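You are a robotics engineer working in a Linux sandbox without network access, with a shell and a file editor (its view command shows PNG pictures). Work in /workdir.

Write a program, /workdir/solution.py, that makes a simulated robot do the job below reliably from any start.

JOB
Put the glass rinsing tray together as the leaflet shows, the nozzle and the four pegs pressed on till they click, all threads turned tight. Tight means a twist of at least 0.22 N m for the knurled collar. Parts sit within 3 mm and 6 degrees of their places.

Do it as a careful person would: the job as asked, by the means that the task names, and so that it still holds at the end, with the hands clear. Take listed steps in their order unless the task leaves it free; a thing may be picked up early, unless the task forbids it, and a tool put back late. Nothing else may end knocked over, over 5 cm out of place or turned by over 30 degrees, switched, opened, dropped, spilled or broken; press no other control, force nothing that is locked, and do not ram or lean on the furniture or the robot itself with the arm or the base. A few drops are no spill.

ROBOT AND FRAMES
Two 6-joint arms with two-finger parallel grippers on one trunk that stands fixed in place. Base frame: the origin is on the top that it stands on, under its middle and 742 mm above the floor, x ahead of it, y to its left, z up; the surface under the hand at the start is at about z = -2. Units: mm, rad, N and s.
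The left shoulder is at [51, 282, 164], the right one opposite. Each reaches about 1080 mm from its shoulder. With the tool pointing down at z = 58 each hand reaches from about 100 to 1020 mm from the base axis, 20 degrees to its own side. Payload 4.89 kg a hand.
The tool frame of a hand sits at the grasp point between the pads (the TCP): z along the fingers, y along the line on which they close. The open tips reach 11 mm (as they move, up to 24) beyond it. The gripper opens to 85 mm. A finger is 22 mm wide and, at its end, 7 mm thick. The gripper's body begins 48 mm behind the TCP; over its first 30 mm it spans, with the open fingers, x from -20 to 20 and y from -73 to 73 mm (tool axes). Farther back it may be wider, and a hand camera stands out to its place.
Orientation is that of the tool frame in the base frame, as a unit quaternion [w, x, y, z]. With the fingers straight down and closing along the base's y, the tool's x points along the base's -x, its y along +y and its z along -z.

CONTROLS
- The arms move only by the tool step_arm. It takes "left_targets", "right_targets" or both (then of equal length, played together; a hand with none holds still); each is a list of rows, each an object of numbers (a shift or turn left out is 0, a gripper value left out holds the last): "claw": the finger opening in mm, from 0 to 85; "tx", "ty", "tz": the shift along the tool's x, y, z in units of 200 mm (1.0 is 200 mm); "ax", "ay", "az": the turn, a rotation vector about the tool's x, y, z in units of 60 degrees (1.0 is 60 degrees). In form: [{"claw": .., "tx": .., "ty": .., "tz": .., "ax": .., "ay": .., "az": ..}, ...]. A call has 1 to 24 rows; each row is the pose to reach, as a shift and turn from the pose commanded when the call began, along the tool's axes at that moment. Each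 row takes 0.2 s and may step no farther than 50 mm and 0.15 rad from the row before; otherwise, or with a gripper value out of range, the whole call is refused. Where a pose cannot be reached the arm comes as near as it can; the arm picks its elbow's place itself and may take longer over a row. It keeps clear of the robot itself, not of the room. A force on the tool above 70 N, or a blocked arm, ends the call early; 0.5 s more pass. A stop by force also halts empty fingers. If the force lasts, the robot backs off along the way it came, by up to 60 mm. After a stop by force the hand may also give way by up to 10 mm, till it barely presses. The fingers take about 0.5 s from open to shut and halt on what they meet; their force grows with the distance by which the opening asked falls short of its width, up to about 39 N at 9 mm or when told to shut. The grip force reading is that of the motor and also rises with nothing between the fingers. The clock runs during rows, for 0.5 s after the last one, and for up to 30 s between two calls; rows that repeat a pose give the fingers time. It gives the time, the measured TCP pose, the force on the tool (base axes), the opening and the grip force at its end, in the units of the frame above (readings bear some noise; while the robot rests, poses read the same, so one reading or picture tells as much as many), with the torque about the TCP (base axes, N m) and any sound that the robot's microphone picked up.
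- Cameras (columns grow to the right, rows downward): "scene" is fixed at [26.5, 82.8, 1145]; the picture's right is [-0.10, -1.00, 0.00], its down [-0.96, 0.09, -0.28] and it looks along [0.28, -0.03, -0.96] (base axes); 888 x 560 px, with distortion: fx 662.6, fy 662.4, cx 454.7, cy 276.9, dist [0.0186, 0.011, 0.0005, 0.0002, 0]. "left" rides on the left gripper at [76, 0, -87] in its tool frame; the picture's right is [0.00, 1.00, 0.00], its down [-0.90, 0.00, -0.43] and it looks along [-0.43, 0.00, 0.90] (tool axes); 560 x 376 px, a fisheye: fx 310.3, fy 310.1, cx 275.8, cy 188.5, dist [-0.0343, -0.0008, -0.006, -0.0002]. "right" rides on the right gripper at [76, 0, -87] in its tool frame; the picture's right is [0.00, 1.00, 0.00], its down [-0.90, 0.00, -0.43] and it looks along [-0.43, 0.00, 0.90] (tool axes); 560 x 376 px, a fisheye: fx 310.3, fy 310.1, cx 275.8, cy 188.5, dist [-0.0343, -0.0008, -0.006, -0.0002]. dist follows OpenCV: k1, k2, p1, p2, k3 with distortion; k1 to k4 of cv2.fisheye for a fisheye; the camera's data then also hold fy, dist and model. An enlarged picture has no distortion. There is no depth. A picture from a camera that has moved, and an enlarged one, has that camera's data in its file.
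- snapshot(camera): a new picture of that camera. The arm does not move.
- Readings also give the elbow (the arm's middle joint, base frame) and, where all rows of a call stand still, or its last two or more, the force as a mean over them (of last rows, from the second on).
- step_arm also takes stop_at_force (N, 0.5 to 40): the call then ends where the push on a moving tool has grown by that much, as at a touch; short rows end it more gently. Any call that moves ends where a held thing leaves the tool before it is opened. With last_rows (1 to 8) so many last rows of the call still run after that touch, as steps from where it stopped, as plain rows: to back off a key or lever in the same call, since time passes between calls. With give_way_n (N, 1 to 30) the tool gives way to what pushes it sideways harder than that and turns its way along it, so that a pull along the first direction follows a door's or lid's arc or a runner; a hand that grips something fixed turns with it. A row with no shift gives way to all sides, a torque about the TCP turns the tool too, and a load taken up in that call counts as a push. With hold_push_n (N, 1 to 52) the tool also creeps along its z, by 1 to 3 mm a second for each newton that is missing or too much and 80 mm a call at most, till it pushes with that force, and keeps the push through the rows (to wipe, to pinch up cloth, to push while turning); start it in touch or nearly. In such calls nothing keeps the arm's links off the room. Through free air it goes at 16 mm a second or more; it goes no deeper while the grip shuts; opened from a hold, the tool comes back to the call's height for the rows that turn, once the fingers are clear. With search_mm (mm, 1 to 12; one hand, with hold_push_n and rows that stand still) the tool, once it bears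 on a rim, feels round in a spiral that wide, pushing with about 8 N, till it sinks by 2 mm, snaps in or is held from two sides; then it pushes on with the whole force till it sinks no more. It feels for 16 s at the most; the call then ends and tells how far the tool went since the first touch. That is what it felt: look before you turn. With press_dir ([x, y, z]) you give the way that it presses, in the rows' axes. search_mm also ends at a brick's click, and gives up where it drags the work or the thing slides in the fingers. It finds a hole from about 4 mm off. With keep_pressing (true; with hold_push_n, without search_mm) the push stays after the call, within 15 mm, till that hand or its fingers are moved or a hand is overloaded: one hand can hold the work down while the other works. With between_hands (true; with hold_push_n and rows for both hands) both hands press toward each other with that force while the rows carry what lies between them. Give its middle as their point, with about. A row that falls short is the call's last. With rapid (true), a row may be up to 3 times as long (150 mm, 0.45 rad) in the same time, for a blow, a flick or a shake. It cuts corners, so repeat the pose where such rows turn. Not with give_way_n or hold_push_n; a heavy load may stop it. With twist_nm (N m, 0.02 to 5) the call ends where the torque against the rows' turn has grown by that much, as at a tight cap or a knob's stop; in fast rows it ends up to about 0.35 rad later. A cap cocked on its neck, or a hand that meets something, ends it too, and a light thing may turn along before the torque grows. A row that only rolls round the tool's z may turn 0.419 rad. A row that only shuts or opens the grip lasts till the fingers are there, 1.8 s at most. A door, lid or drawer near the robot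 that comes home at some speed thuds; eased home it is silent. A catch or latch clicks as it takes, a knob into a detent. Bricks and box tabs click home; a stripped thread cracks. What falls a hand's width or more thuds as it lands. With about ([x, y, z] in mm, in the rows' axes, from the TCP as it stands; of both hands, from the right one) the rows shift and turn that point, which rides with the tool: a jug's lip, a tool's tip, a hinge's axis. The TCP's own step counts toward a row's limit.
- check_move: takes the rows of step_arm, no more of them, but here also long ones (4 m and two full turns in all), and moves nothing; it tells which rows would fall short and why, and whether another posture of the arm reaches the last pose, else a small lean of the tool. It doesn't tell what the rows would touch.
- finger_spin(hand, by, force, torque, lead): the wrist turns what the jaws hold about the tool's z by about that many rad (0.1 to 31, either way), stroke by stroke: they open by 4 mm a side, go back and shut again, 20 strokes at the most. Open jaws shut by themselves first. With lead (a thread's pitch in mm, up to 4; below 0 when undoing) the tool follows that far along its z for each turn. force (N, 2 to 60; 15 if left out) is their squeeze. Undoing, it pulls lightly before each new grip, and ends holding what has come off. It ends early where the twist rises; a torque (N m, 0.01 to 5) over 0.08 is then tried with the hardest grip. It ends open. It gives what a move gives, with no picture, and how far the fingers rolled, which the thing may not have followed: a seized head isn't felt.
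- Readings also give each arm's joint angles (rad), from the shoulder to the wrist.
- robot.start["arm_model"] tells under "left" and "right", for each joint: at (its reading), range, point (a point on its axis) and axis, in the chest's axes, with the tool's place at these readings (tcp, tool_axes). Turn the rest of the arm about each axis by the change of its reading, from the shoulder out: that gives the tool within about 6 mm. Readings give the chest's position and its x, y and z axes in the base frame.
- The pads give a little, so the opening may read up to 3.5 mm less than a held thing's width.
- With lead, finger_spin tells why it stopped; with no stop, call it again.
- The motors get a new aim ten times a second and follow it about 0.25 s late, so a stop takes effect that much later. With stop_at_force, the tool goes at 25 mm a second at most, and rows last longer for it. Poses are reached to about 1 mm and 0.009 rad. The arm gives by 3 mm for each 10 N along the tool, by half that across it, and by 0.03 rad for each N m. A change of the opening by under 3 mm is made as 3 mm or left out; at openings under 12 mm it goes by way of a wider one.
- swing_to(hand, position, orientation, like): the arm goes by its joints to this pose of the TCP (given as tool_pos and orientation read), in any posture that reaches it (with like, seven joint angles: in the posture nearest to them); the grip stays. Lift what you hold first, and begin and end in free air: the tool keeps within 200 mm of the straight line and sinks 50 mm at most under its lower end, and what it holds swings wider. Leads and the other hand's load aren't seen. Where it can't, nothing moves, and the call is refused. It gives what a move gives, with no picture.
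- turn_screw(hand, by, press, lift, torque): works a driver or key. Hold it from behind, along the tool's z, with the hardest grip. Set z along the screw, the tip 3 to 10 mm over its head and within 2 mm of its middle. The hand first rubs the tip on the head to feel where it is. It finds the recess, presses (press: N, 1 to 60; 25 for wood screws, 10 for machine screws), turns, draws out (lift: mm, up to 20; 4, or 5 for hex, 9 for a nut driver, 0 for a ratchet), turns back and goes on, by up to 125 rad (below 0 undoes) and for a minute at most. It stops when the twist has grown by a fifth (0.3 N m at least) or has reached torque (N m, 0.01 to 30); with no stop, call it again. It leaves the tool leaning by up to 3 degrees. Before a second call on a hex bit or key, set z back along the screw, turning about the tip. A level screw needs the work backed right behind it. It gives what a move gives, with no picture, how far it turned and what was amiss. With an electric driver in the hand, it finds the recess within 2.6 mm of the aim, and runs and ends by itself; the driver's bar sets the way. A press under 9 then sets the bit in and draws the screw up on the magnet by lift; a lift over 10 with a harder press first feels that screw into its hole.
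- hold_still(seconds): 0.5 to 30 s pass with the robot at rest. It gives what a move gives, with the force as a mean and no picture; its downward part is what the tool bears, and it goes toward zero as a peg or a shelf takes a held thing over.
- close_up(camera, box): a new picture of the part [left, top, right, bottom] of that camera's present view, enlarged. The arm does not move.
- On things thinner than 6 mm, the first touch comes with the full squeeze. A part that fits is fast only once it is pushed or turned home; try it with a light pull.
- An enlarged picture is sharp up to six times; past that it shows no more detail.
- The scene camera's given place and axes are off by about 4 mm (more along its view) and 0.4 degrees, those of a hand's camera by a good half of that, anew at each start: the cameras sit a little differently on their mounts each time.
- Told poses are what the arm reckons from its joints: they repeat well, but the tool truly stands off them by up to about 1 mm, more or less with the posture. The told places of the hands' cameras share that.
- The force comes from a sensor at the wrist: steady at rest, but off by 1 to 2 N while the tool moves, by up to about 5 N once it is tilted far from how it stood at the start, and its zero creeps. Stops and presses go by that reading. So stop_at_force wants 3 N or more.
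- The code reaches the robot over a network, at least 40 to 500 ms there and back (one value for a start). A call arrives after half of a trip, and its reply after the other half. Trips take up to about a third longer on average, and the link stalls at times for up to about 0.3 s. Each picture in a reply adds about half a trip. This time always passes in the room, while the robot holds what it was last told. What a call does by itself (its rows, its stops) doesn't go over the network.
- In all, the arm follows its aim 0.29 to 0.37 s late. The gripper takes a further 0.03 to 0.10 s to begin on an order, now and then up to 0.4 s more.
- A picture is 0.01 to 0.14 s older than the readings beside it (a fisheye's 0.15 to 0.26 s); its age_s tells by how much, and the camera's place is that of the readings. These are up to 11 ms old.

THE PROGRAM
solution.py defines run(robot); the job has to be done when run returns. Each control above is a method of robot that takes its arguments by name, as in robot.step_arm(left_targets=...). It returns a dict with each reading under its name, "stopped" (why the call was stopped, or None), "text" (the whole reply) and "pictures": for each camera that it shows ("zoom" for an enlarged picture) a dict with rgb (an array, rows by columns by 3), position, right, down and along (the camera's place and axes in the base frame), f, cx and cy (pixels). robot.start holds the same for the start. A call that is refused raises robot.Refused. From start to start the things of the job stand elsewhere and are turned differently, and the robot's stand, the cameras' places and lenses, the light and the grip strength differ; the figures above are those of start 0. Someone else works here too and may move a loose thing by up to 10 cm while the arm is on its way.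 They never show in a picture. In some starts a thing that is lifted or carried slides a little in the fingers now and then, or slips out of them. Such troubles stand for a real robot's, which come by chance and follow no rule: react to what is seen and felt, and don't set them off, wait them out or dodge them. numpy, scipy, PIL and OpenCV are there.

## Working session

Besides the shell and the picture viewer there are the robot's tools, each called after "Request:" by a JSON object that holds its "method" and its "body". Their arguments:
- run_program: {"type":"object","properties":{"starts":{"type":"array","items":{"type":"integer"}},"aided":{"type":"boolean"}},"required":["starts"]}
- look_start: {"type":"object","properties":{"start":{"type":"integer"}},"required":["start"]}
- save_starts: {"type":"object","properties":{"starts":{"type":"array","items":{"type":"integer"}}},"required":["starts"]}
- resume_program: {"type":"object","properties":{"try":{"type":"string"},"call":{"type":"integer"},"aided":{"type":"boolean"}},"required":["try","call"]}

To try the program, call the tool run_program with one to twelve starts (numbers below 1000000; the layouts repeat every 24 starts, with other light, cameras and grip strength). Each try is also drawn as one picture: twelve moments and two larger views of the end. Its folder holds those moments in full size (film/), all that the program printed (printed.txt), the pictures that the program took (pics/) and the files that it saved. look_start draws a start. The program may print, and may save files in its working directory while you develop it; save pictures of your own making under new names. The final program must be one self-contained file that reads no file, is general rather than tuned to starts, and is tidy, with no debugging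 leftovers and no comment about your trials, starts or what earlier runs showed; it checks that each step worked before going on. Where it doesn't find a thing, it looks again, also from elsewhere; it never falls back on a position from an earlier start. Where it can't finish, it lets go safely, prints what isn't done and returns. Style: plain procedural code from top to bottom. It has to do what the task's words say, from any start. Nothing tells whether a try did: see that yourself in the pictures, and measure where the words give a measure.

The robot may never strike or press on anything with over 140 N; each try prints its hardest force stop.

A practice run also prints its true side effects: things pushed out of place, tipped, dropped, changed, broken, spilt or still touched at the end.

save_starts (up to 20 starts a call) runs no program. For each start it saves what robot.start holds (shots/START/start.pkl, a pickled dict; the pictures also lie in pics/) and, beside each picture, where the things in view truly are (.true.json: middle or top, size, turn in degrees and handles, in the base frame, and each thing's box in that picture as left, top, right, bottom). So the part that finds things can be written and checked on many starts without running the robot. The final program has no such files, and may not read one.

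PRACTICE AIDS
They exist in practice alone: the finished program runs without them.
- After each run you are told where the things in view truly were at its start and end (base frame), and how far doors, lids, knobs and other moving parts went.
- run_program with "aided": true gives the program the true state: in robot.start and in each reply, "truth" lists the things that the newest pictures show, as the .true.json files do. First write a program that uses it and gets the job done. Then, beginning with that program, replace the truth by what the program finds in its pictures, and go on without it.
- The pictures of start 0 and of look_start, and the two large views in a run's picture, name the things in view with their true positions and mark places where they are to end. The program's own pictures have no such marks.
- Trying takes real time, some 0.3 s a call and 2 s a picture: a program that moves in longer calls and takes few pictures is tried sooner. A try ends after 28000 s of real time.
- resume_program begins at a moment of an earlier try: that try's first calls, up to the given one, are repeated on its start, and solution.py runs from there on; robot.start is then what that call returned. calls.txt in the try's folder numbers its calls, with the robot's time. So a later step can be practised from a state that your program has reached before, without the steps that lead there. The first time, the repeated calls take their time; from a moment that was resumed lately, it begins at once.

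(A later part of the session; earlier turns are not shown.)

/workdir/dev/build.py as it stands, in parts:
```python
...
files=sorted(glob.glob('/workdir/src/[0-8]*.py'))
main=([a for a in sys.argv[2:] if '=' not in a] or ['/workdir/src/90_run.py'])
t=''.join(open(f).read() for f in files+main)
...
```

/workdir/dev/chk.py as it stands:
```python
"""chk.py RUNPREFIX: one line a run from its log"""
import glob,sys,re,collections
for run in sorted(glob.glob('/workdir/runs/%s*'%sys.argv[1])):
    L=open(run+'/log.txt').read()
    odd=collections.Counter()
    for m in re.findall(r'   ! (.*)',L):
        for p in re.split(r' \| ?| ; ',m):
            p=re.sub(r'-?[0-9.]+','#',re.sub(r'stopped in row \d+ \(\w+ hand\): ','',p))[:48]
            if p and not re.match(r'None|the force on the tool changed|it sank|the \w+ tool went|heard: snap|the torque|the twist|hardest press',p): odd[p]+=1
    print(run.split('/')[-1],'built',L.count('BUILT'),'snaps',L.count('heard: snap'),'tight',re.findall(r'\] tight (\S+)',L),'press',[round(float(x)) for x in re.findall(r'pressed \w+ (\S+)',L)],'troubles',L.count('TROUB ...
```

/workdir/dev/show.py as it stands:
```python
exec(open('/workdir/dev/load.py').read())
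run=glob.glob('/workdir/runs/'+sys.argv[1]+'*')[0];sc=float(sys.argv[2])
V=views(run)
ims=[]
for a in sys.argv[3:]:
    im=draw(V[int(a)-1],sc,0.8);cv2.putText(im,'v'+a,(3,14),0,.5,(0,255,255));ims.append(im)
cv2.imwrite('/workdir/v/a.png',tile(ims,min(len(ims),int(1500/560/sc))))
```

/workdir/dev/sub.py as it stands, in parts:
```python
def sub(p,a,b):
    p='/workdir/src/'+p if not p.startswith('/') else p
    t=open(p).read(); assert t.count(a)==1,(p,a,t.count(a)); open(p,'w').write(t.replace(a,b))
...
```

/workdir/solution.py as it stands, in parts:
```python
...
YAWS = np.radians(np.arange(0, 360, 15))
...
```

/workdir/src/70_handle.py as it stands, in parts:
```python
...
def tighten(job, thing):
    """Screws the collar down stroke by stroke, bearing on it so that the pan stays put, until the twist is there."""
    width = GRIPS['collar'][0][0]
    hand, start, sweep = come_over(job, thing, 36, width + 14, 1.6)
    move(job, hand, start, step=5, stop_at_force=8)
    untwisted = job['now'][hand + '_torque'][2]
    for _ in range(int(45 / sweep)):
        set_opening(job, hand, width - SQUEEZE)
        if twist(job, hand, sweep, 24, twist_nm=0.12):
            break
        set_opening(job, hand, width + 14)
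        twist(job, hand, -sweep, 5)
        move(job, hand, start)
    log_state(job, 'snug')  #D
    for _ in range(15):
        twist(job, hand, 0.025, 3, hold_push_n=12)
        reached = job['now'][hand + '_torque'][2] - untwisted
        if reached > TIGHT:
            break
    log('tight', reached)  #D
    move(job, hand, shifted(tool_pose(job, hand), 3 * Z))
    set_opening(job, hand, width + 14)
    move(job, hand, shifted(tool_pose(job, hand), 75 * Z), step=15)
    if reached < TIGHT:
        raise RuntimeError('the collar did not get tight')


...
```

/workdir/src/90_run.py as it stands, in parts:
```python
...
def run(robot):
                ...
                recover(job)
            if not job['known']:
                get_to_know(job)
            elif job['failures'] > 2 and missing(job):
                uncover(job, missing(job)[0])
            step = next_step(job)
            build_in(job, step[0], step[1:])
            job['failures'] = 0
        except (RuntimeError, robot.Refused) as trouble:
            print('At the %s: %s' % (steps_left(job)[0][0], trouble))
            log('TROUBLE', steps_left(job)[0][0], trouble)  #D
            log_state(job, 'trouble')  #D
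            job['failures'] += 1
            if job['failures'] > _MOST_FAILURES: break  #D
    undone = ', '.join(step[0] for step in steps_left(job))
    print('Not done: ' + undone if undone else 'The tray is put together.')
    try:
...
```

Request:
{"method": "run_program", "body": {"starts": [146,147,148,149,150,151,152,153], "aided": true}}

```text
start 146: the program ran to its end; ended at 2723 s after 1177 calls; force stops 0; side effects: none; picture: runs/031_start146/film.png
truly, at the start (base frame, mm): rinser pan middle [248.0, -12.0, 27.0], turned -85.0 degrees; drain strainer middle [428.0, 396.0, 10.0], turned 109.0 degrees; valve stem middle [219.0, -450.0, 42.0], turned -96.0 degrees; red seal middle [49.0, -99.0, 4.0], turned -94.0 degrees; black rinser star middle [213.0, -277.0, 7.0], turned 167.0 degrees; drip grid middle [260.0, 239.0, 23.0], turned -105.0 degrees; drip grid middle [268.0, 423.0, 23.0], turned 54.0 degrees; knurled collar middle [301.0, -382.0, 12.0], turned 37.0 degrees; spray nozzle middle [380.0, -62.0, 10.0], turned 88.0 degrees; blue glass peg middle [494.0, -369.0, 10.0], turned -173.0 degrees; blue glass peg middle [469.0, -258.0, 10.0], turned 123.0 degrees; blue glass peg middle [438.0, -473.0, 10.0], turned 170.0 degrees; blue glass peg middle [369.0, -245.0, 10.0], turned -95.0 degrees; leaflet middle [532.0, 64.0, 132.0], turned -74.0 degrees
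truly, at the end (base frame, mm): rinser pan middle [248.0, -12.0, 27.0], turned -85.0 degrees; drain strainer middle [247.0, 3.0, 22.0], turned 42.0 degrees; black rinser star middle [256.0, -108.0, 66.0], turned 34.0 degrees; drip grid middle [238.0, 96.0, 35.0], turned -85.0 degrees; drip grid middle [246.0, 3.0, 35.0], turned -85.0 degrees; knurled collar middle [257.0, -108.0, 36.0], turned 40.0 degrees; spray nozzle middle [256.0, -108.0, 84.0], turned -33.0 degrees; blue glass peg middle [190.0, 91.0, 75.0], turned 46.0 degrees; blue glass peg middle [199.0, -1.0, 75.0], turned -63.0 degrees; blue glass peg middle [286.0, 100.0, 75.0], turned 14.0 degrees; blue glass peg middle [294.0, 7.0, 75.0], turned -115.0 degrees
At the strainer: the strainer has slipped
At the seal: the arm stopped on its way: None
At the nozzle: the arm stopped on its way: None
At the nozzle: no hand can bring the nozzle
At the nozzle: no hand can bring the nozzle
At the grid: the arm stopped on its way: None
At the peg: the arm stopped on its way: None
At the peg: the arm stopped on its way: None
At the peg: the peg has slipped
The tray is put together.

start 147: the program ran to its end; ended at 1763 s after 923 calls; force stops 0; side effects: none; picture: runs/031_start147/film.png
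truly, at the start (base frame, mm): rinser pan middle [305.0, 75.0, 25.0], turned -97.0 degrees; drain strainer middle [453.0, 9.0, 8.0], turned -46.0 degrees; valve stem middle [296.0, -385.0, 40.0], turned -122.0 degrees; red seal middle [440.0, -141.0, 2.0], turned 101.0 degrees; black rinser star middle [299.0, -209.0, 4.0], turned 180.0 degrees; drip grid middle [307.0, 297.0, 20.0], turned -98.0 degrees; drip grid middle [355.0, 477.0, 20.0], turned 82.0 degrees; knurled collar middle [197.0, -324.0, 10.0], turned 54.0 degrees; spray nozzle middle [410.0, 388.0, 8.0], turned 24.0 degrees; blue glass peg middle [460.0, 82.0, 7.0], turned -2.0 degrees; blue glass peg middle [424.0, -245.0, 7.0], turned 124.0 degrees; blue glass peg middle [409.0, -410.0, 7.0], turned -70.0 degrees; leaflet middle [617.0, 96.0, 130.0], turned -92.0 degrees
truly, at the end (base frame, mm): rinser pan middle [304.0, 74.0, 25.0], turned -97.0 degrees; drain strainer middle [306.0, 90.0, 20.0], turned -23.0 degrees; red seal middle [292.0, -21.0, 36.0], turned 11.0 degrees; black rinser star middle [291.0, -20.0, 63.0], turned -159.0 degrees; drip grid middle [318.0, 182.0, 32.0], turned -97.0 degrees; drip grid middle [306.0, 89.0, 32.0], turned 83.0 degrees; knurled collar middle [292.0, -21.0, 33.0], turned 56.0 degrees; spray nozzle middle [292.0, -21.0, 81.0], turned -88.0 degrees; blue glass peg middle [270.0, 187.0, 73.0], turned -146.0 degrees; blue glass peg middle [365.0, 176.0, 73.0], turned -156.0 degrees; blue glass peg middle [352.0, 84.0, 73.0], turned -142.0 degrees; blue glass peg middle [257.0, 96.0, 73.0], turned -62.0 degrees
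At the stem: the stem has slipped
At the seal: the arm stopped on its way: None
At the grid: the grid has slipped
At the peg: the arm stopped on its way: None
At the peg: the arm stopped on its way: None
At the peg: the arm stopped on its way: None
The tray is put together.

start 148: the program ran to its end; ended at 1302 s after 753 calls; force stops 0; side effects: none; picture: runs/031_start148/film.png
truly, at the start (base frame, mm): rinser pan middle [317.0, -84.0, 25.0], turned 87.0 degrees; drain strainer middle [430.0, 264.0, 8.0], turned 142.0 degrees; valve stem middle [375.0, -433.0, 40.0], turned -80.0 degrees; red seal middle [476.0, -35.0, 2.0], turned 139.0 degrees; black rinser star middle [169.0, -330.0, 4.0], turned 89.0 degrees; drip grid middle [258.0, 242.0, 20.0], turned 87.0 degrees; drip grid middle [253.0, 413.0, 20.0], turned 61.0 degrees; knurled collar middle [316.0, -333.0, 10.0], turned 96.0 degrees; spray nozzle middle [563.0, 237.0, 8.0], turned -44.0 degrees; blue glass peg middle [468.0, -153.0, 7.0], turned 126.0 degrees; blue glass peg middle [529.0, -408.0, 7.0], turned -169.0 degrees; blue glass peg middle [452.0, -334.0, 7.0], turned -68.0 degrees; blue glass peg middle [521.0, -488.0, 7.0], turned 94.0 degrees; leaflet middle [618.0, -51.0, 130.0], turned -92.0 degrees; stem holder middle [375.0, -433.0, 8.0], turned -80.0 degrees
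truly, at the end (base frame, mm): rinser pan middle [317.0, -84.0, 25.0], turned 87.0 degrees; drain strainer middle [316.0, -99.0, 20.0], turned 94.0 degrees; valve stem middle [322.0, 12.0, 46.0], turned -10.0 degrees; red seal middle [322.0, 12.0, 36.0], turned 158.0 degrees; black rinser star middle [322.0, 12.0, 63.0], turned 83.0 degrees; drip grid middle [311.0, -193.0, 32.0], turned 87.0 degrees; drip grid middle [315.0, -99.0, 32.0], turned -93.0 degrees; knurled collar middle [322.0, 12.0, 33.0], turned 145.0 degrees; spray nozzle middle [322.0, 13.0, 82.0], turned -84.0 degrees; blue glass peg middle [263.0, -189.0, 73.0], turned 52.0 degrees; blue glass peg middle [359.0, -194.0, 73.0], turned -91.0 degrees; blue glass peg middle [365.0, -101.0, 73.0], turned -49.0 degrees; blue glass peg middle [268.0, -97.0, 73.0], turned 40.0 degrees
At the grid: the grid has slipped
At the peg: the arm stopped on its way: None
At the peg: the peg has slipped
The tray is put together.

start 149: the program ran to its end; ended at 1401 s after 810 calls; force stops 0; side effects: none; picture: runs/031_start149/film.png
truly, at the start (base frame, mm): rinser pan middle [258.0, 49.0, 18.0], turned -15.0 degrees; drain strainer middle [470.0, 116.0, 1.0], turned -15.0 degrees; valve stem middle [410.0, -438.0, 33.0], turned -100.0 degrees; red seal middle [169.0, -109.0, -5.0], turned 139.0 degrees; black rinser star middle [349.0, -184.0, -3.0], turned 25.0 degrees; drip grid middle [310.0, 251.0, 13.0], turned -81.0 degrees; drip grid middle [315.0, 421.0, 13.0], turned 41.0 degrees; knurled collar middle [542.0, -283.0, 3.0], turned -84.0 degrees; spray nozzle middle [448.0, 386.0, 1.0], turned 165.0 degrees; blue glass peg middle [360.0, -313.0, 0.0], turned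 42.0 degrees; blue glass peg middle [225.0, -237.0, 0.0], turned 32.0 degrees; blue glass peg middle [470.0, -283.0, 0.0], turned -137.0 degrees; blue glass peg middle [520.0, -412.0, 0.0], turned 22.0 degrees; leaflet middle [618.0, -8.0, 123.0], turned -88.0 degrees; stem holder middle [410.0, -438.0, 1.0], turned -100.0 degrees
truly, at the end (base frame, mm): rinser pan middle [256.0, 48.0, 18.0], turned -15.0 degrees; drain strainer middle [242.0, 52.0, 13.0], turned -46.0 degrees; valve stem middle [349.0, 23.0, 39.0], turned 164.0 degrees; red seal middle [348.0, 23.0, 29.0], turned 157.0 degrees; black rinser star middle [349.0, 22.0, 56.0], turned 45.0 degrees; drip grid middle [152.0, 77.0, 25.0], turned 164.0 degrees; drip grid middle [242.0, 51.0, 25.0], turned -16.0 degrees; knurled collar middle [349.0, 23.0, 27.0], turned -58.0 degrees; spray nozzle middle [349.0, 22.0, 74.0], turned 107.0 degrees; blue glass peg middle [165.0, 123.0, 66.0], turned -35.0 degrees; blue glass peg middle [255.0, 99.0, 66.0], turned -76.0 degrees; blue glass peg middle [230.0, 6.0, 66.0], turned 102.0 degrees; blue glass peg middle [140.0, 31.0, 66.0], turned -150.0 degrees
At the stem: the arm stopped on its way: None
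At the grid: the grid has slipped
At the peg: the peg has slipped
At the peg: the arm stopped on its way: None
The tray is put together.

start 150: the program ran to its end; ended at 1655 s after 932 calls; force stops 0; side effects: none; picture: runs/031_start150/film.png
truly, at the start (base frame, mm): rinser pan middle [247.0, 82.0, 20.0], turned 174.0 degrees; drain strainer middle [441.0, 310.0, 3.0], turned -110.0 degrees; valve stem middle [412.0, -189.0, 35.0], turned -96.0 degrees; red seal middle [167.0, -322.0, -3.0], turned -32.0 degrees; black rinser star middle [84.0, -146.0, -1.0], turned -54.0 degrees; drip grid middle [311.0, 263.0, 15.0], turned -81.0 degrees; drip grid middle [339.0, 536.0, 15.0], turned 168.0 degrees; knurled collar middle [596.0, -166.0, 5.0], turned -141.0 degrees; spray nozzle middle [498.0, 493.0, 3.0], turned 45.0 degrees; blue glass peg middle [426.0, -283.0, 2.0], turned -128.0 degrees; blue glass peg middle [445.0, -61.0, 2.0], turned 165.0 degrees; blue glass peg middle [281.0, -114.0, 2.0], turned -80.0 degrees; blue glass peg middle [328.0, -369.0, 2.0], turned -91.0 degrees; leaflet middle [610.0, 178.0, 125.0], turned -99.0 degrees
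truly, at the end (base frame, mm): rinser pan middle [246.0, 82.0, 20.0], turned 174.0 degrees; drain strainer middle [261.0, 80.0, 15.0], turned -146.0 degrees; valve stem middle [150.0, 93.0, 41.0], turned -30.0 degrees; red seal middle [150.0, 93.0, 31.0], turned -84.0 degrees; black rinser star middle [149.0, 93.0, 58.0], turned -66.0 degrees; drip grid middle [354.0, 71.0, 27.0], turned 174.0 degrees; drip grid middle [261.0, 81.0, 27.0], turned -7.0 degrees; knurled collar middle [150.0, 92.0, 28.0], turned -122.0 degrees; spray nozzle middle [149.0, 93.0, 76.0], turned -25.0 degrees; blue glass peg middle [359.0, 117.0, 68.0], turned 157.0 degrees; blue glass peg middle [348.0, 22.0, 68.0], turned 127.0 degrees; blue glass peg middle [266.0, 128.0, 68.0], turned 173.0 degrees; blue glass peg middle [255.0, 33.0, 68.0], turned 156.0 degrees
At the stem: the stem has slipped
At the seal: the seal has slipped
At the collar: the collar is no longer where it was
At the star: the arm stopped on its way: None
At the grid: the grid has slipped
At the peg: the peg has slipped
The tray is put together.

start 151: the program ran to its end; ended at 1745 s after 924 calls; force stops 0; side effects: none; picture: runs/031_start151/film.png
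truly, at the start (base frame, mm): rinser pan middle [241.0, -7.0, 27.0], turned -109.0 degrees; drain strainer middle [440.0, 249.0, 10.0], turned 48.0 degrees; valve stem middle [424.0, -383.0, 42.0], turned -83.0 degrees; red seal middle [475.0, -206.0, 4.0], turned -70.0 degrees; black rinser star middle [312.0, -283.0, 6.0], turned -55.0 degrees; drip grid middle [241.0, 258.0, 22.0], turned -100.0 degrees; drip grid middle [258.0, 432.0, 22.0], turned -10.0 degrees; knurled collar middle [418.0, -101.0, 12.0], turned 151.0 degrees; spray nozzle middle [367.0, 273.0, 10.0], turned -83.0 degrees; blue glass peg middle [105.0, -269.0, 9.0], turned -9.0 degrees; blue glass peg middle [473.0, -301.0, 9.0], turned 139.0 degrees; blue glass peg middle [29.0, -244.0, 9.0], turned -179.0 degrees; blue glass peg middle [546.0, -399.0, 9.0], turned 169.0 degrees; leaflet middle [591.0, 41.0, 132.0], turned -92.0 degrees; stem holder middle [424.0, -383.0, 10.0], turned -83.0 degrees
truly, at the end (base frame, mm): rinser pan middle [239.0, -6.0, 27.0], turned -109.0 degrees; drain strainer middle [244.0, 8.0, 22.0], turned 3.0 degrees; valve stem middle [207.0, -96.0, 48.0], turned -19.0 degrees; red seal middle [207.0, -97.0, 38.0], turned -38.0 degrees; black rinser star middle [208.0, -96.0, 65.0], turned 11.0 degrees; drip grid middle [245.0, 9.0, 34.0], turned -109.0 degrees; drip grid middle [275.0, 97.0, 34.0], turned -109.0 degrees; knurled collar middle [208.0, -96.0, 35.0], turned 126.0 degrees; spray nozzle middle [207.0, -96.0, 83.0], turned -138.0 degrees; blue glass peg middle [289.0, -7.0, 75.0], turned -166.0 degrees; blue glass peg middle [199.0, 24.0, 75.0], turned -37.0 degrees; blue glass peg middle [320.0, 80.0, 75.0], turned -138.0 degrees; blue glass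 peg middle [230.0, 112.0, 75.0], turned -124.0 degrees
At the collar: the collar has slipped
At the grid: the grid has slipped
At the peg: the peg has slipped
At the peg: the peg has slipped
At the peg: the peg has slipped
At the peg: the peg has slipped
The tray is put together.

start 152: the program ran to its end; ended at 1916 s after 901 calls; force stops 0; side effects: none; picture: runs/031_start152/film.png
truly, at the start (base frame, mm): rinser pan middle [280.0, -64.0, 23.0], turned -2.0 degrees; drain strainer middle [577.0, 214.0, 6.0], turned 134.0 degrees; valve stem middle [295.0, -474.0, 38.0], turned -106.0 degrees; red seal middle [400.0, -544.0, 0.0], turned 20.0 degrees; black rinser star middle [244.0, -371.0, 2.0], turned 82.0 degrees; drip grid middle [355.0, 101.0, 18.0], turned -85.0 degrees; drip grid middle [234.0, 256.0, 18.0], turned -113.0 degrees; knurled collar middle [169.0, -537.0, 8.0], turned 87.0 degrees; spray nozzle middle [435.0, 211.0, 6.0], turned -84.0 degrees; blue glass peg middle [268.0, -258.0, 5.0], turned -126.0 degrees; blue glass peg middle [178.0, -200.0, 5.0], turned 143.0 degrees; blue glass peg middle [259.0, -571.0, 5.0], turned -26.0 degrees; blue glass peg middle [408.0, -333.0, 5.0], turned -76.0 degrees; stem holder middle [295.0, -474.0, 6.0], turned -106.0 degrees; leaflet middle [603.0, -93.0, 128.0], turned -93.0 degrees
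truly, at the end (base frame, mm): rinser pan middle [280.0, -65.0, 23.0], turned -3.0 degrees; drain strainer middle [265.0, -65.0, 18.0], turned 101.0 degrees; valve stem middle [376.0, -70.0, 44.0], turned 153.0 degrees; red seal middle [377.0, -70.0, 34.0], turned 132.0 degrees; black rinser star middle [376.0, -71.0, 61.0], turned 120.0 degrees; drip grid middle [172.0, -60.0, 30.0], turned 177.0 degrees; drip grid middle [265.0, -64.0, 30.0], turned 177.0 degrees; knurled collar middle [376.0, -70.0, 31.0], turned 142.0 degrees; spray nozzle middle [376.0, -70.0, 79.0], turned -127.0 degrees; blue glass peg middle [377.0, -119.0, 17.0], turned -131.0 degrees; blue glass peg middle [175.0, -12.0, 71.0], turned -31.0 degrees; blue glass peg middle [170.0, -108.0, 71.0], turned -17.0 degrees; blue glass peg middle [263.0, -113.0, 71.0], turned -140.0 degrees
At the stem: the arm stopped on its way: None
At the seal: the arm stopped on its way: None
At the star: the arm stopped on its way: None
At the grid: the grid has slipped
At the grid: the grid has slipped
At the peg: the arm stopped on its way: None
At the peg: no hand can bring the peg
At the peg: no hand can bring the peg
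At the peg: no hand can bring the peg
At the peg: no hand can bring the peg
At the peg: no hand can bring the peg
At the peg: no hand can bring the peg
At the peg: no hand can bring the peg
Not done: peg

start 153: the program ran to its end; ended at 1733 s after 854 calls; force stops 0; side effects: none; picture: runs/031_start153/film.png
truly, at the start (base frame, mm): rinser pan middle [253.0, 21.0, 22.0], turned -168.0 degrees; drain strainer middle [384.0, 224.0, 5.0], turned -84.0 degrees; valve stem middle [291.0, -404.0, 37.0], turned -88.0 degrees; red seal middle [140.0, -318.0, -1.0], turned 24.0 degrees; black rinser star middle [525.0, -314.0, 2.0], turned -164.0 degrees; drip grid middle [119.0, 230.0, 18.0], turned -33.0 degrees; drip grid middle [310.0, 391.0, 18.0], turned -30.0 degrees; knurled collar middle [149.0, -179.0, 7.0], turned -47.0 degrees; spray nozzle middle [238.0, 266.0, 5.0], turned 17.0 degrees; blue glass peg middle [235.0, -202.0, 5.0], turned -110.0 degrees; blue glass peg middle [433.0, -121.0, 5.0], turned 91.0 degrees; blue glass peg middle [402.0, -334.0, 5.0], turned -20.0 degrees; blue glass peg middle [389.0, -214.0, 5.0], turned -38.0 degrees; leaflet middle [604.0, -1.0, 128.0], turned -88.0 degrees; stem holder middle [291.0, -404.0, 6.0], turned -88.0 degrees
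truly, at the end (base frame, mm): rinser pan middle [253.0, 22.0, 22.0], turned -168.0 degrees; drain strainer middle [268.0, 25.0, 17.0], turned -127.0 degrees; valve stem middle [159.0, 3.0, 43.0], turned 113.0 degrees; black rinser star middle [159.0, 3.0, 61.0], turned -108.0 degrees; drip grid middle [268.0, 25.0, 30.0], turned 11.0 degrees; drip grid middle [359.0, 45.0, 30.0], turned -169.0 degrees; knurled collar middle [159.0, 3.0, 31.0], turned -126.0 degrees; spray nozzle middle [159.0, 3.0, 79.0], turned -43.0 degrees; blue glass peg middle [278.0, -21.0, 71.0], turned 172.0 degrees; blue glass peg middle [258.0, 72.0, 70.0], turned -24.0 degrees; blue glass peg middle [349.0, 91.0, 71.0], turned 162.0 degrees; blue glass peg middle [369.0, -3.0, 71.0], turned -139.0 degrees
At the stem: the arm stopped on its way: None
At the collar: the collar has slipped
At the grid: the arm stopped on its way: None
At the peg: the peg has slipped
The tray is put together.
```

```bash
cd /workdir; python3 dev/chk.py 031 | cut -c1-230; grep -v "   \.\|   !\|plan peg inf\|=====" runs/031_start152/log.txt | cut -c1-190 | sed -n '/TEST DROP peg/,$p' | grep -v "confirm\|held\|lowered" | head -40; ls runs/031_start152/*.pkl | xargs -n1 basename | tr '\n' ' '
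```

```text
031_start146 built 13 snaps 5 tight ['0.38'] press [23, 26, 23, 25, 25, 27] troubles 9 drops 7 {'heard: thud': 1}
031_start147 built 12 snaps 5 tight ['0.35'] press [24, 22, 26, 22, 25, 24] troubles 6 drops 6 {'the held thing left the tool; the commanded pose': 1, 'heard: thud': 1}
031_start148 built 12 snaps 5 tight ['0.35'] press [24, 24, 22, 25, 25, 28] troubles 3 drops 2 {}
031_start149 built 12 snaps 5 tight ['0.38'] press [26, 26, 22, 26, 26, 26] troubles 4 drops 4 {'the held thing left the tool; the commanded pose': 1}
031_start150 built 12 snaps 5 tight ['0.34'] press [24, 23, 23, 23, 23, 22] troubles 6 drops 2 {'heard: thud': 2, 'the held thing left the tool; the commanded pose': 1}
031_start151 built 12 snaps 5 tight ['0.36'] press [25, 26, 25, 25, 25, 24] troubles 6 drops 3 {'the held thing left the tool; the commanded pose': 2}
031_start152 built 11 snaps 4 tight ['0.35'] press [26, 24, 26, 24, 26] troubles 13 drops 6 {}
031_start153 built 12 snaps 5 tight ['0.44'] press [23, 24, 25, 25, 26, 26] troubles 4 drops 3 {'heard: thud': 1, 'the held thing left the tool; the commanded pose': 1}
[779 v145 1537s] TEST DROP peg [320.71, -79.52, 120.06] ax[-0.711, 0.241, 0.66] yaw-176.0
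[779 v145 1537s] TROUBLE peg the arm stopped on its way: None
[797 v149 1579s] examined peg [394.63, -126.07, 40.45] 3 [((90, True), np.float64(0.7)), ((0, False), np.float64(0.38)), ((0, True), np.float64(0.23)), ((60, True), np.float64(0.21))]
[797 v149 1579s] found peg [346.3, -102.74, 19.61] ax[0.878, -0.474, -0.061] yaw103.1 0.7 True ERR [0.5, -0.6, 0.5] tilt 94 yaw -131.0
[797 v149 1584s] TROUBLE peg no hand can bring the peg
[813 v153 1629s] examined peg [376.52, -119.46, 19.0] 3 [((90, True), np.float64(0.72)), ((120, True), np.float64(0.6)), ((0, True), np.float64(0.42)), ((60, True), np.float64(0.29))]
[813 v153 1629s] found peg [346.5, -102.56, 20.25] ax[0.877, -0.475, -0.073] yaw104.1 0.72 True ERR [0.6, -0.4, 0.7] tilt 94 yaw -131.0
[813 v153 1634s] TROUBLE peg no hand can bring the peg
[832 v157 1682s] examined peg [391.44, -129.47, 66.21] 3 [((90, True), np.float64(0.71)), ((120, True), np.float64(0.5)), ((0, True), np.float64(0.33)), ((0, False), np.float64(0.24))]
[832 v157 1682s] found peg [346.14, -102.75, 21.2] ax[0.877, -0.474, -0.073] yaw160.5 0.71 True ERR [0.3, -0.6, 1.6] tilt 94 yaw -131.0
[832 v157 1686s] TROUBLE peg no hand can bring the peg
[849 v161 1732s] examined peg [378.43, -106.04, 57.76] 3 [((90, True), np.float64(0.75)), ((30, True), np.float64(0.35)), ((150, True), np.float64(0.29)), ((0, False), np.float64(0.26))]
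[849 v161 1732s] found peg [345.9, -102.48, 20.3] ax[0.878, -0.477, -0.032] yaw153.4 0.75 True ERR [0.1, -0.4, 2.2] tilt 94 yaw -131.0
[849 v161 1736s] TROUBLE peg no hand can bring the peg
[867 v165 1781s] examined peg [393.81, -126.89, 30.81] 3 [((90, True), np.float64(0.74)), ((120, True), np.float64(0.51)), ((0, False), np.float64(0.36)), ((0, True), np.float64(0.27))]
[867 v165 1781s] found peg [346.24, -102.74, 20.19] ax[0.877, -0.475, -0.076] yaw99.3 0.74 True ERR [0.4, -0.6, 0.5] tilt 94 yaw -131.0
[867 v165 1786s] TROUBLE peg no hand can bring the peg
[882 v169 1827s] examined peg [398.38, -123.64, 43.15] 3 [((90, True), np.float64(0.64)), ((120, True), np.float64(0.35)), ((0, True), np.float64(0.23)), ((0, False), np.float64(0.2))]
[882 v169 1827s] found peg [346.25, -102.7, 19.78] ax[0.879, -0.473, -0.064] yaw96.0 0.64 True ERR [0.5, -0.5, 0.5] tilt 94 yaw -131.0
[882 v169 1831s] TROUBLE peg no hand can bring the peg
[900 v173 1875s] examined peg [372.17, -103.28, 50.71] 3 [((90, True), np.float64(0.68)), ((30, True), np.float64(0.31)), ((0, False), np.float64(0.23)), ((120, True), np.float64(0.2))]
[900 v173 1875s] found peg [346.1, -102.52, 18.5] ax[0.878, -0.477, -0.044] yaw129.8 0.68 True ERR [0.3, -0.5, -0.1] tilt 94 yaw -131.0
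[900 v173 1879s] TROUBLE peg no hand can bring the peg
job_114.pkl job_133.pkl job_186.pkl job_217.pkl job_235.pkl job_296.pkl job_385.pkl job_391.pkl job_409.pkl job_459.pkl job_513.pkl job_530.pkl job_578.pkl job_601.pkl job_626.pkl job_670.pkl job_715.pkl job_761.pkl job_779.pkl job_797.pkl job_813.pkl job_832.pkl job_849.pkl job_867.pkl job_882.pkl job_900.pkl views.pkl 
```

```bash
cd /workdir; OMP_NUM_THREADS=1 python3 dev/show.py 031_start152 0.85 147 148 149
```

```text
(no output)
```

View /workdir/v/a.png

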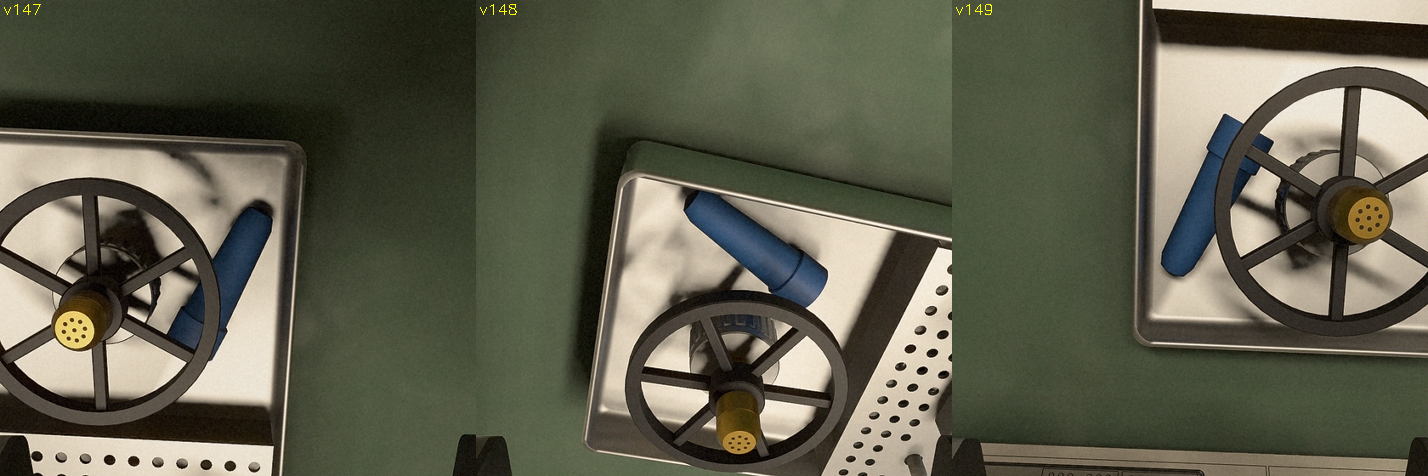

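```bash
cd /workdir && python3 - <<'E'
exec(open('dev/sub.py').read())
sub('70_handle.py',"for _ in range(int(45 / sweep)):","for _ in range(int(45 / max(sweep, YAWS[1]))):")
t=open('src/90_run.py').read().replace("except (RuntimeError, robot.Refused)","except (RuntimeError, ValueError, robot.Refused)");open('src/90_run.py','w').write(t)
E
python3 dev/build.py final; python3 dev/lint.py solution.py 120; grep -n -i "log(\|log_\|pickle\|open(\|truth\|#D\|dropped\|start [0-9]\|trial\|test" solution.py | grep -v "np.log"; python3 - <<'E'
import re
t=open('/workdir/solution.py').read()
print('blank runs>2:',len(re.findall(r'\n{4,}',t)),'defs with <2 blanks:',re.findall(r'[^\n]\n\n?def (\w+)',t))
E
sed -n '/^# -* the job/,$p' solution.py
```

```text
1768 lines
lines 1768 over 120 []
508:    """The corners of the shortest clear way from start to goal over postures picked by chance, or None."""
938:    if (cv2.pointPolygonTest(job['table_corners'], middle[:2].tolist(), True) < -15
1246:             if cv2.pointPolygonTest(job['table_corners'], (x, y), True) > 90
blank runs>2: 0 defs with <2 blanks: ['turn', 'block', 'project', 'mount_from_views']
# ---------------------------------------------------------------- the job

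# The parts in the leaflet's order, each with its seat in the pan.
STEPS = ([('stem', BOSS_X, 0, 12), ('strainer', DRAIN_X, 0, 12), ('seal', BOSS_X, 0, 34), ('collar', BOSS_X, 0, 23),
          ('star', BOSS_X, 0, 58.5), ('nozzle', BOSS_X, 0, 72.7)]
         + [('grid', x, 0, 12) for x in GRID_X] + [('peg', x, y, 40) for x, y in POSTS])
HOLLOW = ('star', 'grid')
MOST_TRIES, MOST_FAILURES_IN_A_ROW = 50, 8


def steps_left(job):
    return [step for step in STEPS if not any(
        thing['kind'] == step[0] and thing['fast'] and sits_at(job, thing, step[1:]) for thing in job['things'])]


def next_step(job):
    """Of like parts, one whose seat is by an arm's foot goes in last, as that arm can't swing past a peg there."""
    steps = steps_left(job)
    alike = [step for step in steps if step[0] == steps[0][0]]
    seats = to_base(first(job, 'pan')['pose'], np.array([step[1:] for step in alike]))
    return alike[np.argmax([min(length(SHOULDER[:2] - (x, abs(y))), 230) for x, y, _ in seats])]


def fallen_into_pan(job):
    pan = first(job, 'pan')['pose']
    return [thing for thing in job['things'] if thing['kind'] in GRIPS and thing['base'] is None
            and np.all(np.abs(to_local(pan, middle_of(thing['kind'], thing['pose']))[:2]) < (160, 80))]


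def plan_step(job, kind, spot):
    """Picks a part, first one that has fallen into the pan, and the way to bring it to the seat or a better place."""
    pan = first(job, 'pan')['pose']
    loose = [thing for thing in job['things'] if thing['kind'] == kind and thing['base'] != 'pan']
    for things in filter(None, (fallen_into_pan(job)[:1], loose)):
        yaws = YAWS[::{'grid': 12, 'star': 4}.get(kind, 1)] if things[0]['kind'] == kind else []
        places = [compose(pan, upright(*spot, yaw)) for yaw in yaws]
        plan = cheapest(plan_transfer(job, thing, places) for thing in things)
        toppled = TILTS[kind][0] == 0 and not is_upright(things[0]['pose'])
        awkward = plan['cost'] > (7 + job['failures'] if kind == 'peg' else 30) or plan['width'] != GRIPS[kind][0][0]
        if toppled or awkward:
            detour = plan_detour(job, things)
            if np.isfinite(detour['cost']):
                return detour
        if np.isfinite(plan['cost']):
            return dict(plan, seat=compose(invert(pan), plan['place']))
    lose(job, loose[0], loose[0]['pose'][0])
    raise RuntimeError('no hand can bring the %s' % kind)


def sits_at(job, thing, spot):
    """Whether a part that is not yet fast is on this seat."""
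    if thing['base'] == 'pan':
        return length(thing['seat'][0] - spot) < 10
    position, axes = compose(invert(first(job, 'pan')['pose']), thing['pose'])
    return length((position - spot)[:2]) < 4 and position[2] < FITS[thing['kind']][2] + 2 and axes[2, 2] > 0.98


def fetch(job, plan):
    """Takes the plan's part if it and the pan are still where they were; tells whether they are."""
    hand = plan['hand']
    make_room(job, hand, plan['other'])
    set_opening(job, hand, WIDE_OPEN)
    in_place = all(check_from_above(job, hand, thing) for thing in (first(job, 'pan'), stand_of(job, plan['thing'])))
    if in_place:
        take(job, plan)
    return in_place


def bring(job, kind, spot):
    """Finds a part of this kind and sets it on the seat, unless one is there; gives the part."""
    pan = first(job, 'pan')
    for _ in range(8):
        find_missing(job)
        for thing in job['things']:
            if thing['kind'] == kind and sits_at(job, thing, spot):
                thing.update(base='pan', seat=upright(*spot, heading(thing['pose'][1][:, 0] @ pan['pose'][1])))
                set_pose(job, pan, pan['pose'])
                return thing
        plan = plan_step(job, kind, spot)
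        if fetch(job, plan):
            if plan['seat'] is not None:
                insert(job, plan['thing'], plan['seat'])
                return plan['thing']
            put_down(job, plan['thing'], plan['place'])
    raise RuntimeError('the %s could not be taken' % kind)


def inspect(job, thing):
    """Makes sure by eye that a part which was only set in has stayed on its seat."""
    kind, pan = thing['kind'], first(job, 'pan')
    hand = min(SIDE, key=lambda hand: length(tool_pose(job, hand)[0] - thing['pose'][0]))
    set_opening(job, hand, WIDE_OPEN)
    for variety in (0, 6, 6):
        check_from_above(job, hand, pan, variety)
        view = look(job, hand, middle_of(kind, thing['pose']), SHAPES[kind]['size'] + 30)
        if confirm(job, [view], thing, spread_of(thing, 1)):
            if kind == 'grid':
                thing['seat'] = compose(invert(pan['pose']), thing['pose'])
            return
    lose(job, thing, thing['pose'][0])
    raise RuntimeError('the %s is not seen on its seat' % kind)


def build_in(job, kind, spot):
    thing = bring(job, kind, spot)
    if kind == 'collar':
        tighten(job, thing)
    elif kind in ('seal', 'nozzle', 'peg'):
        press_home(job, thing)
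    else:
        inspect(job, thing)
    if kind == 'nozzle':
        straighten(job, thing)
    thing['fast'], job['clicked'] = True, False


def recover(job):
    """After something went wrong: lifts both hands clear, and lays down what they still hold."""
    for hand in SIDE:
        thing, pose = carried_by(job, hand), tool_pose(job, hand)
        if thing and not is_gripping(job, hand):
            lose(job, thing, pose[0])
        elif not thing and is_gripping(job, hand):
            set_opening(job, hand, min(opening_of(job, hand) + 14, WIDE_OPEN))
        if pose[0][2] < job['table'] + 150:
            move(job, hand, shifted(pose, 60 * Z), step=5, stop_at_force=20)
    for hand in SIDE:
        thing = carried_by(job, hand)
        if thing:
            lay_aside(job, thing)


def can_lift(job, thing):
    """Whether a thing is a loose part, or a star or grid that is only laid in and has nothing on it."""
    if thing['base'] is None:
        return thing['kind'] in GRIPS and thing['pose'] is not None
    offsets = [other['seat'][0] - thing['seat'][0] for other in job['things'] if other['base'] == 'pan']
    return thing['kind'] in HOLLOW and not any(abs(x) < 10 and z > 5 for x, _, z in offsets)


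def uncover(job, lost):
    """Lays aside the nearest part under or against which a missing one may have rolled."""
    point = np.r_[lost['lost_at'][:2], job['table'] + 20, 0][None, None]
    gaps = [(gap_to_obstacles(point, [(thing['pose'], SHAPES[thing['kind']]['blocks'])], 300)[0], thing)
            for thing in job['things'] if can_lift(job, thing)]
    for gap, thing in sorted(gaps, key=lambda item: (item[1]['lifted'], item[0])):
        if gap < (300 if thing['kind'] in HOLLOW else 40):
            plan = plan_detour(job, [thing])
            if np.isfinite(plan['cost']) and fetch(job, plan):
                thing['lifted'] += 1
                return put_down(job, thing, plan['place'])


def run(robot):
    job = new_job(robot)
    for _ in range(MOST_TRIES):
        if not steps_left(job) or job['failures'] == MOST_FAILURES_IN_A_ROW:
            break
        try:
            if job['failures']:
                recover(job)
            if not job['known']:
                get_to_know(job)
            elif job['failures'] > 2 and missing(job):
                uncover(job, missing(job)[0])
            step = next_step(job)
            build_in(job, step[0], step[1:])
            job['failures'] = 0
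        except (RuntimeError, ValueError, robot.Refused) as trouble:
            print('At the %s: %s' % (steps_left(job)[0][0], trouble))
            job['failures'] += 1
    undone = ', '.join(step[0] for step in steps_left(job))
    print('Not done: ' + undone if undone else 'The tray is put together.')
    try:
        recover(job)
        for hand in sorted(SIDE, key=lambda hand: tool_pose(job, hand)[0][2]):
            park(job, hand, parks_of(job, hand)[0])
    except (RuntimeError, ValueError, robot.Refused) as trouble:
        print('While taking the hands away: %s' % trouble)
```

```bash
cd /workdir && python3 - <<'E'
import glob,re
exec(open('dev/sub.py').read())
sub('90_run.py','Whether a part that is not yet fast is on this seat.','Whether the part is on this seat, be it set there or fallen there.')
for f in glob.glob('src/[1-9]*.py'):
    t=open(f).read();open(f,'w').write(re.sub(r'(# -{20,} [^\n]*)\n\ndef ',r'\1\n\n\ndef ',t))
E
python3 dev/build.py final; python3 dev/lint.py solution.py 120; rm -rf dev/src_032; cp -r src dev/src_032; cp solution.py dev/final_032.py; md5sum solution.py
```

```text
1771 lines
lines 1771 over 120 []
526452fa060edc221cd120eeae61a545  solution.py
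```

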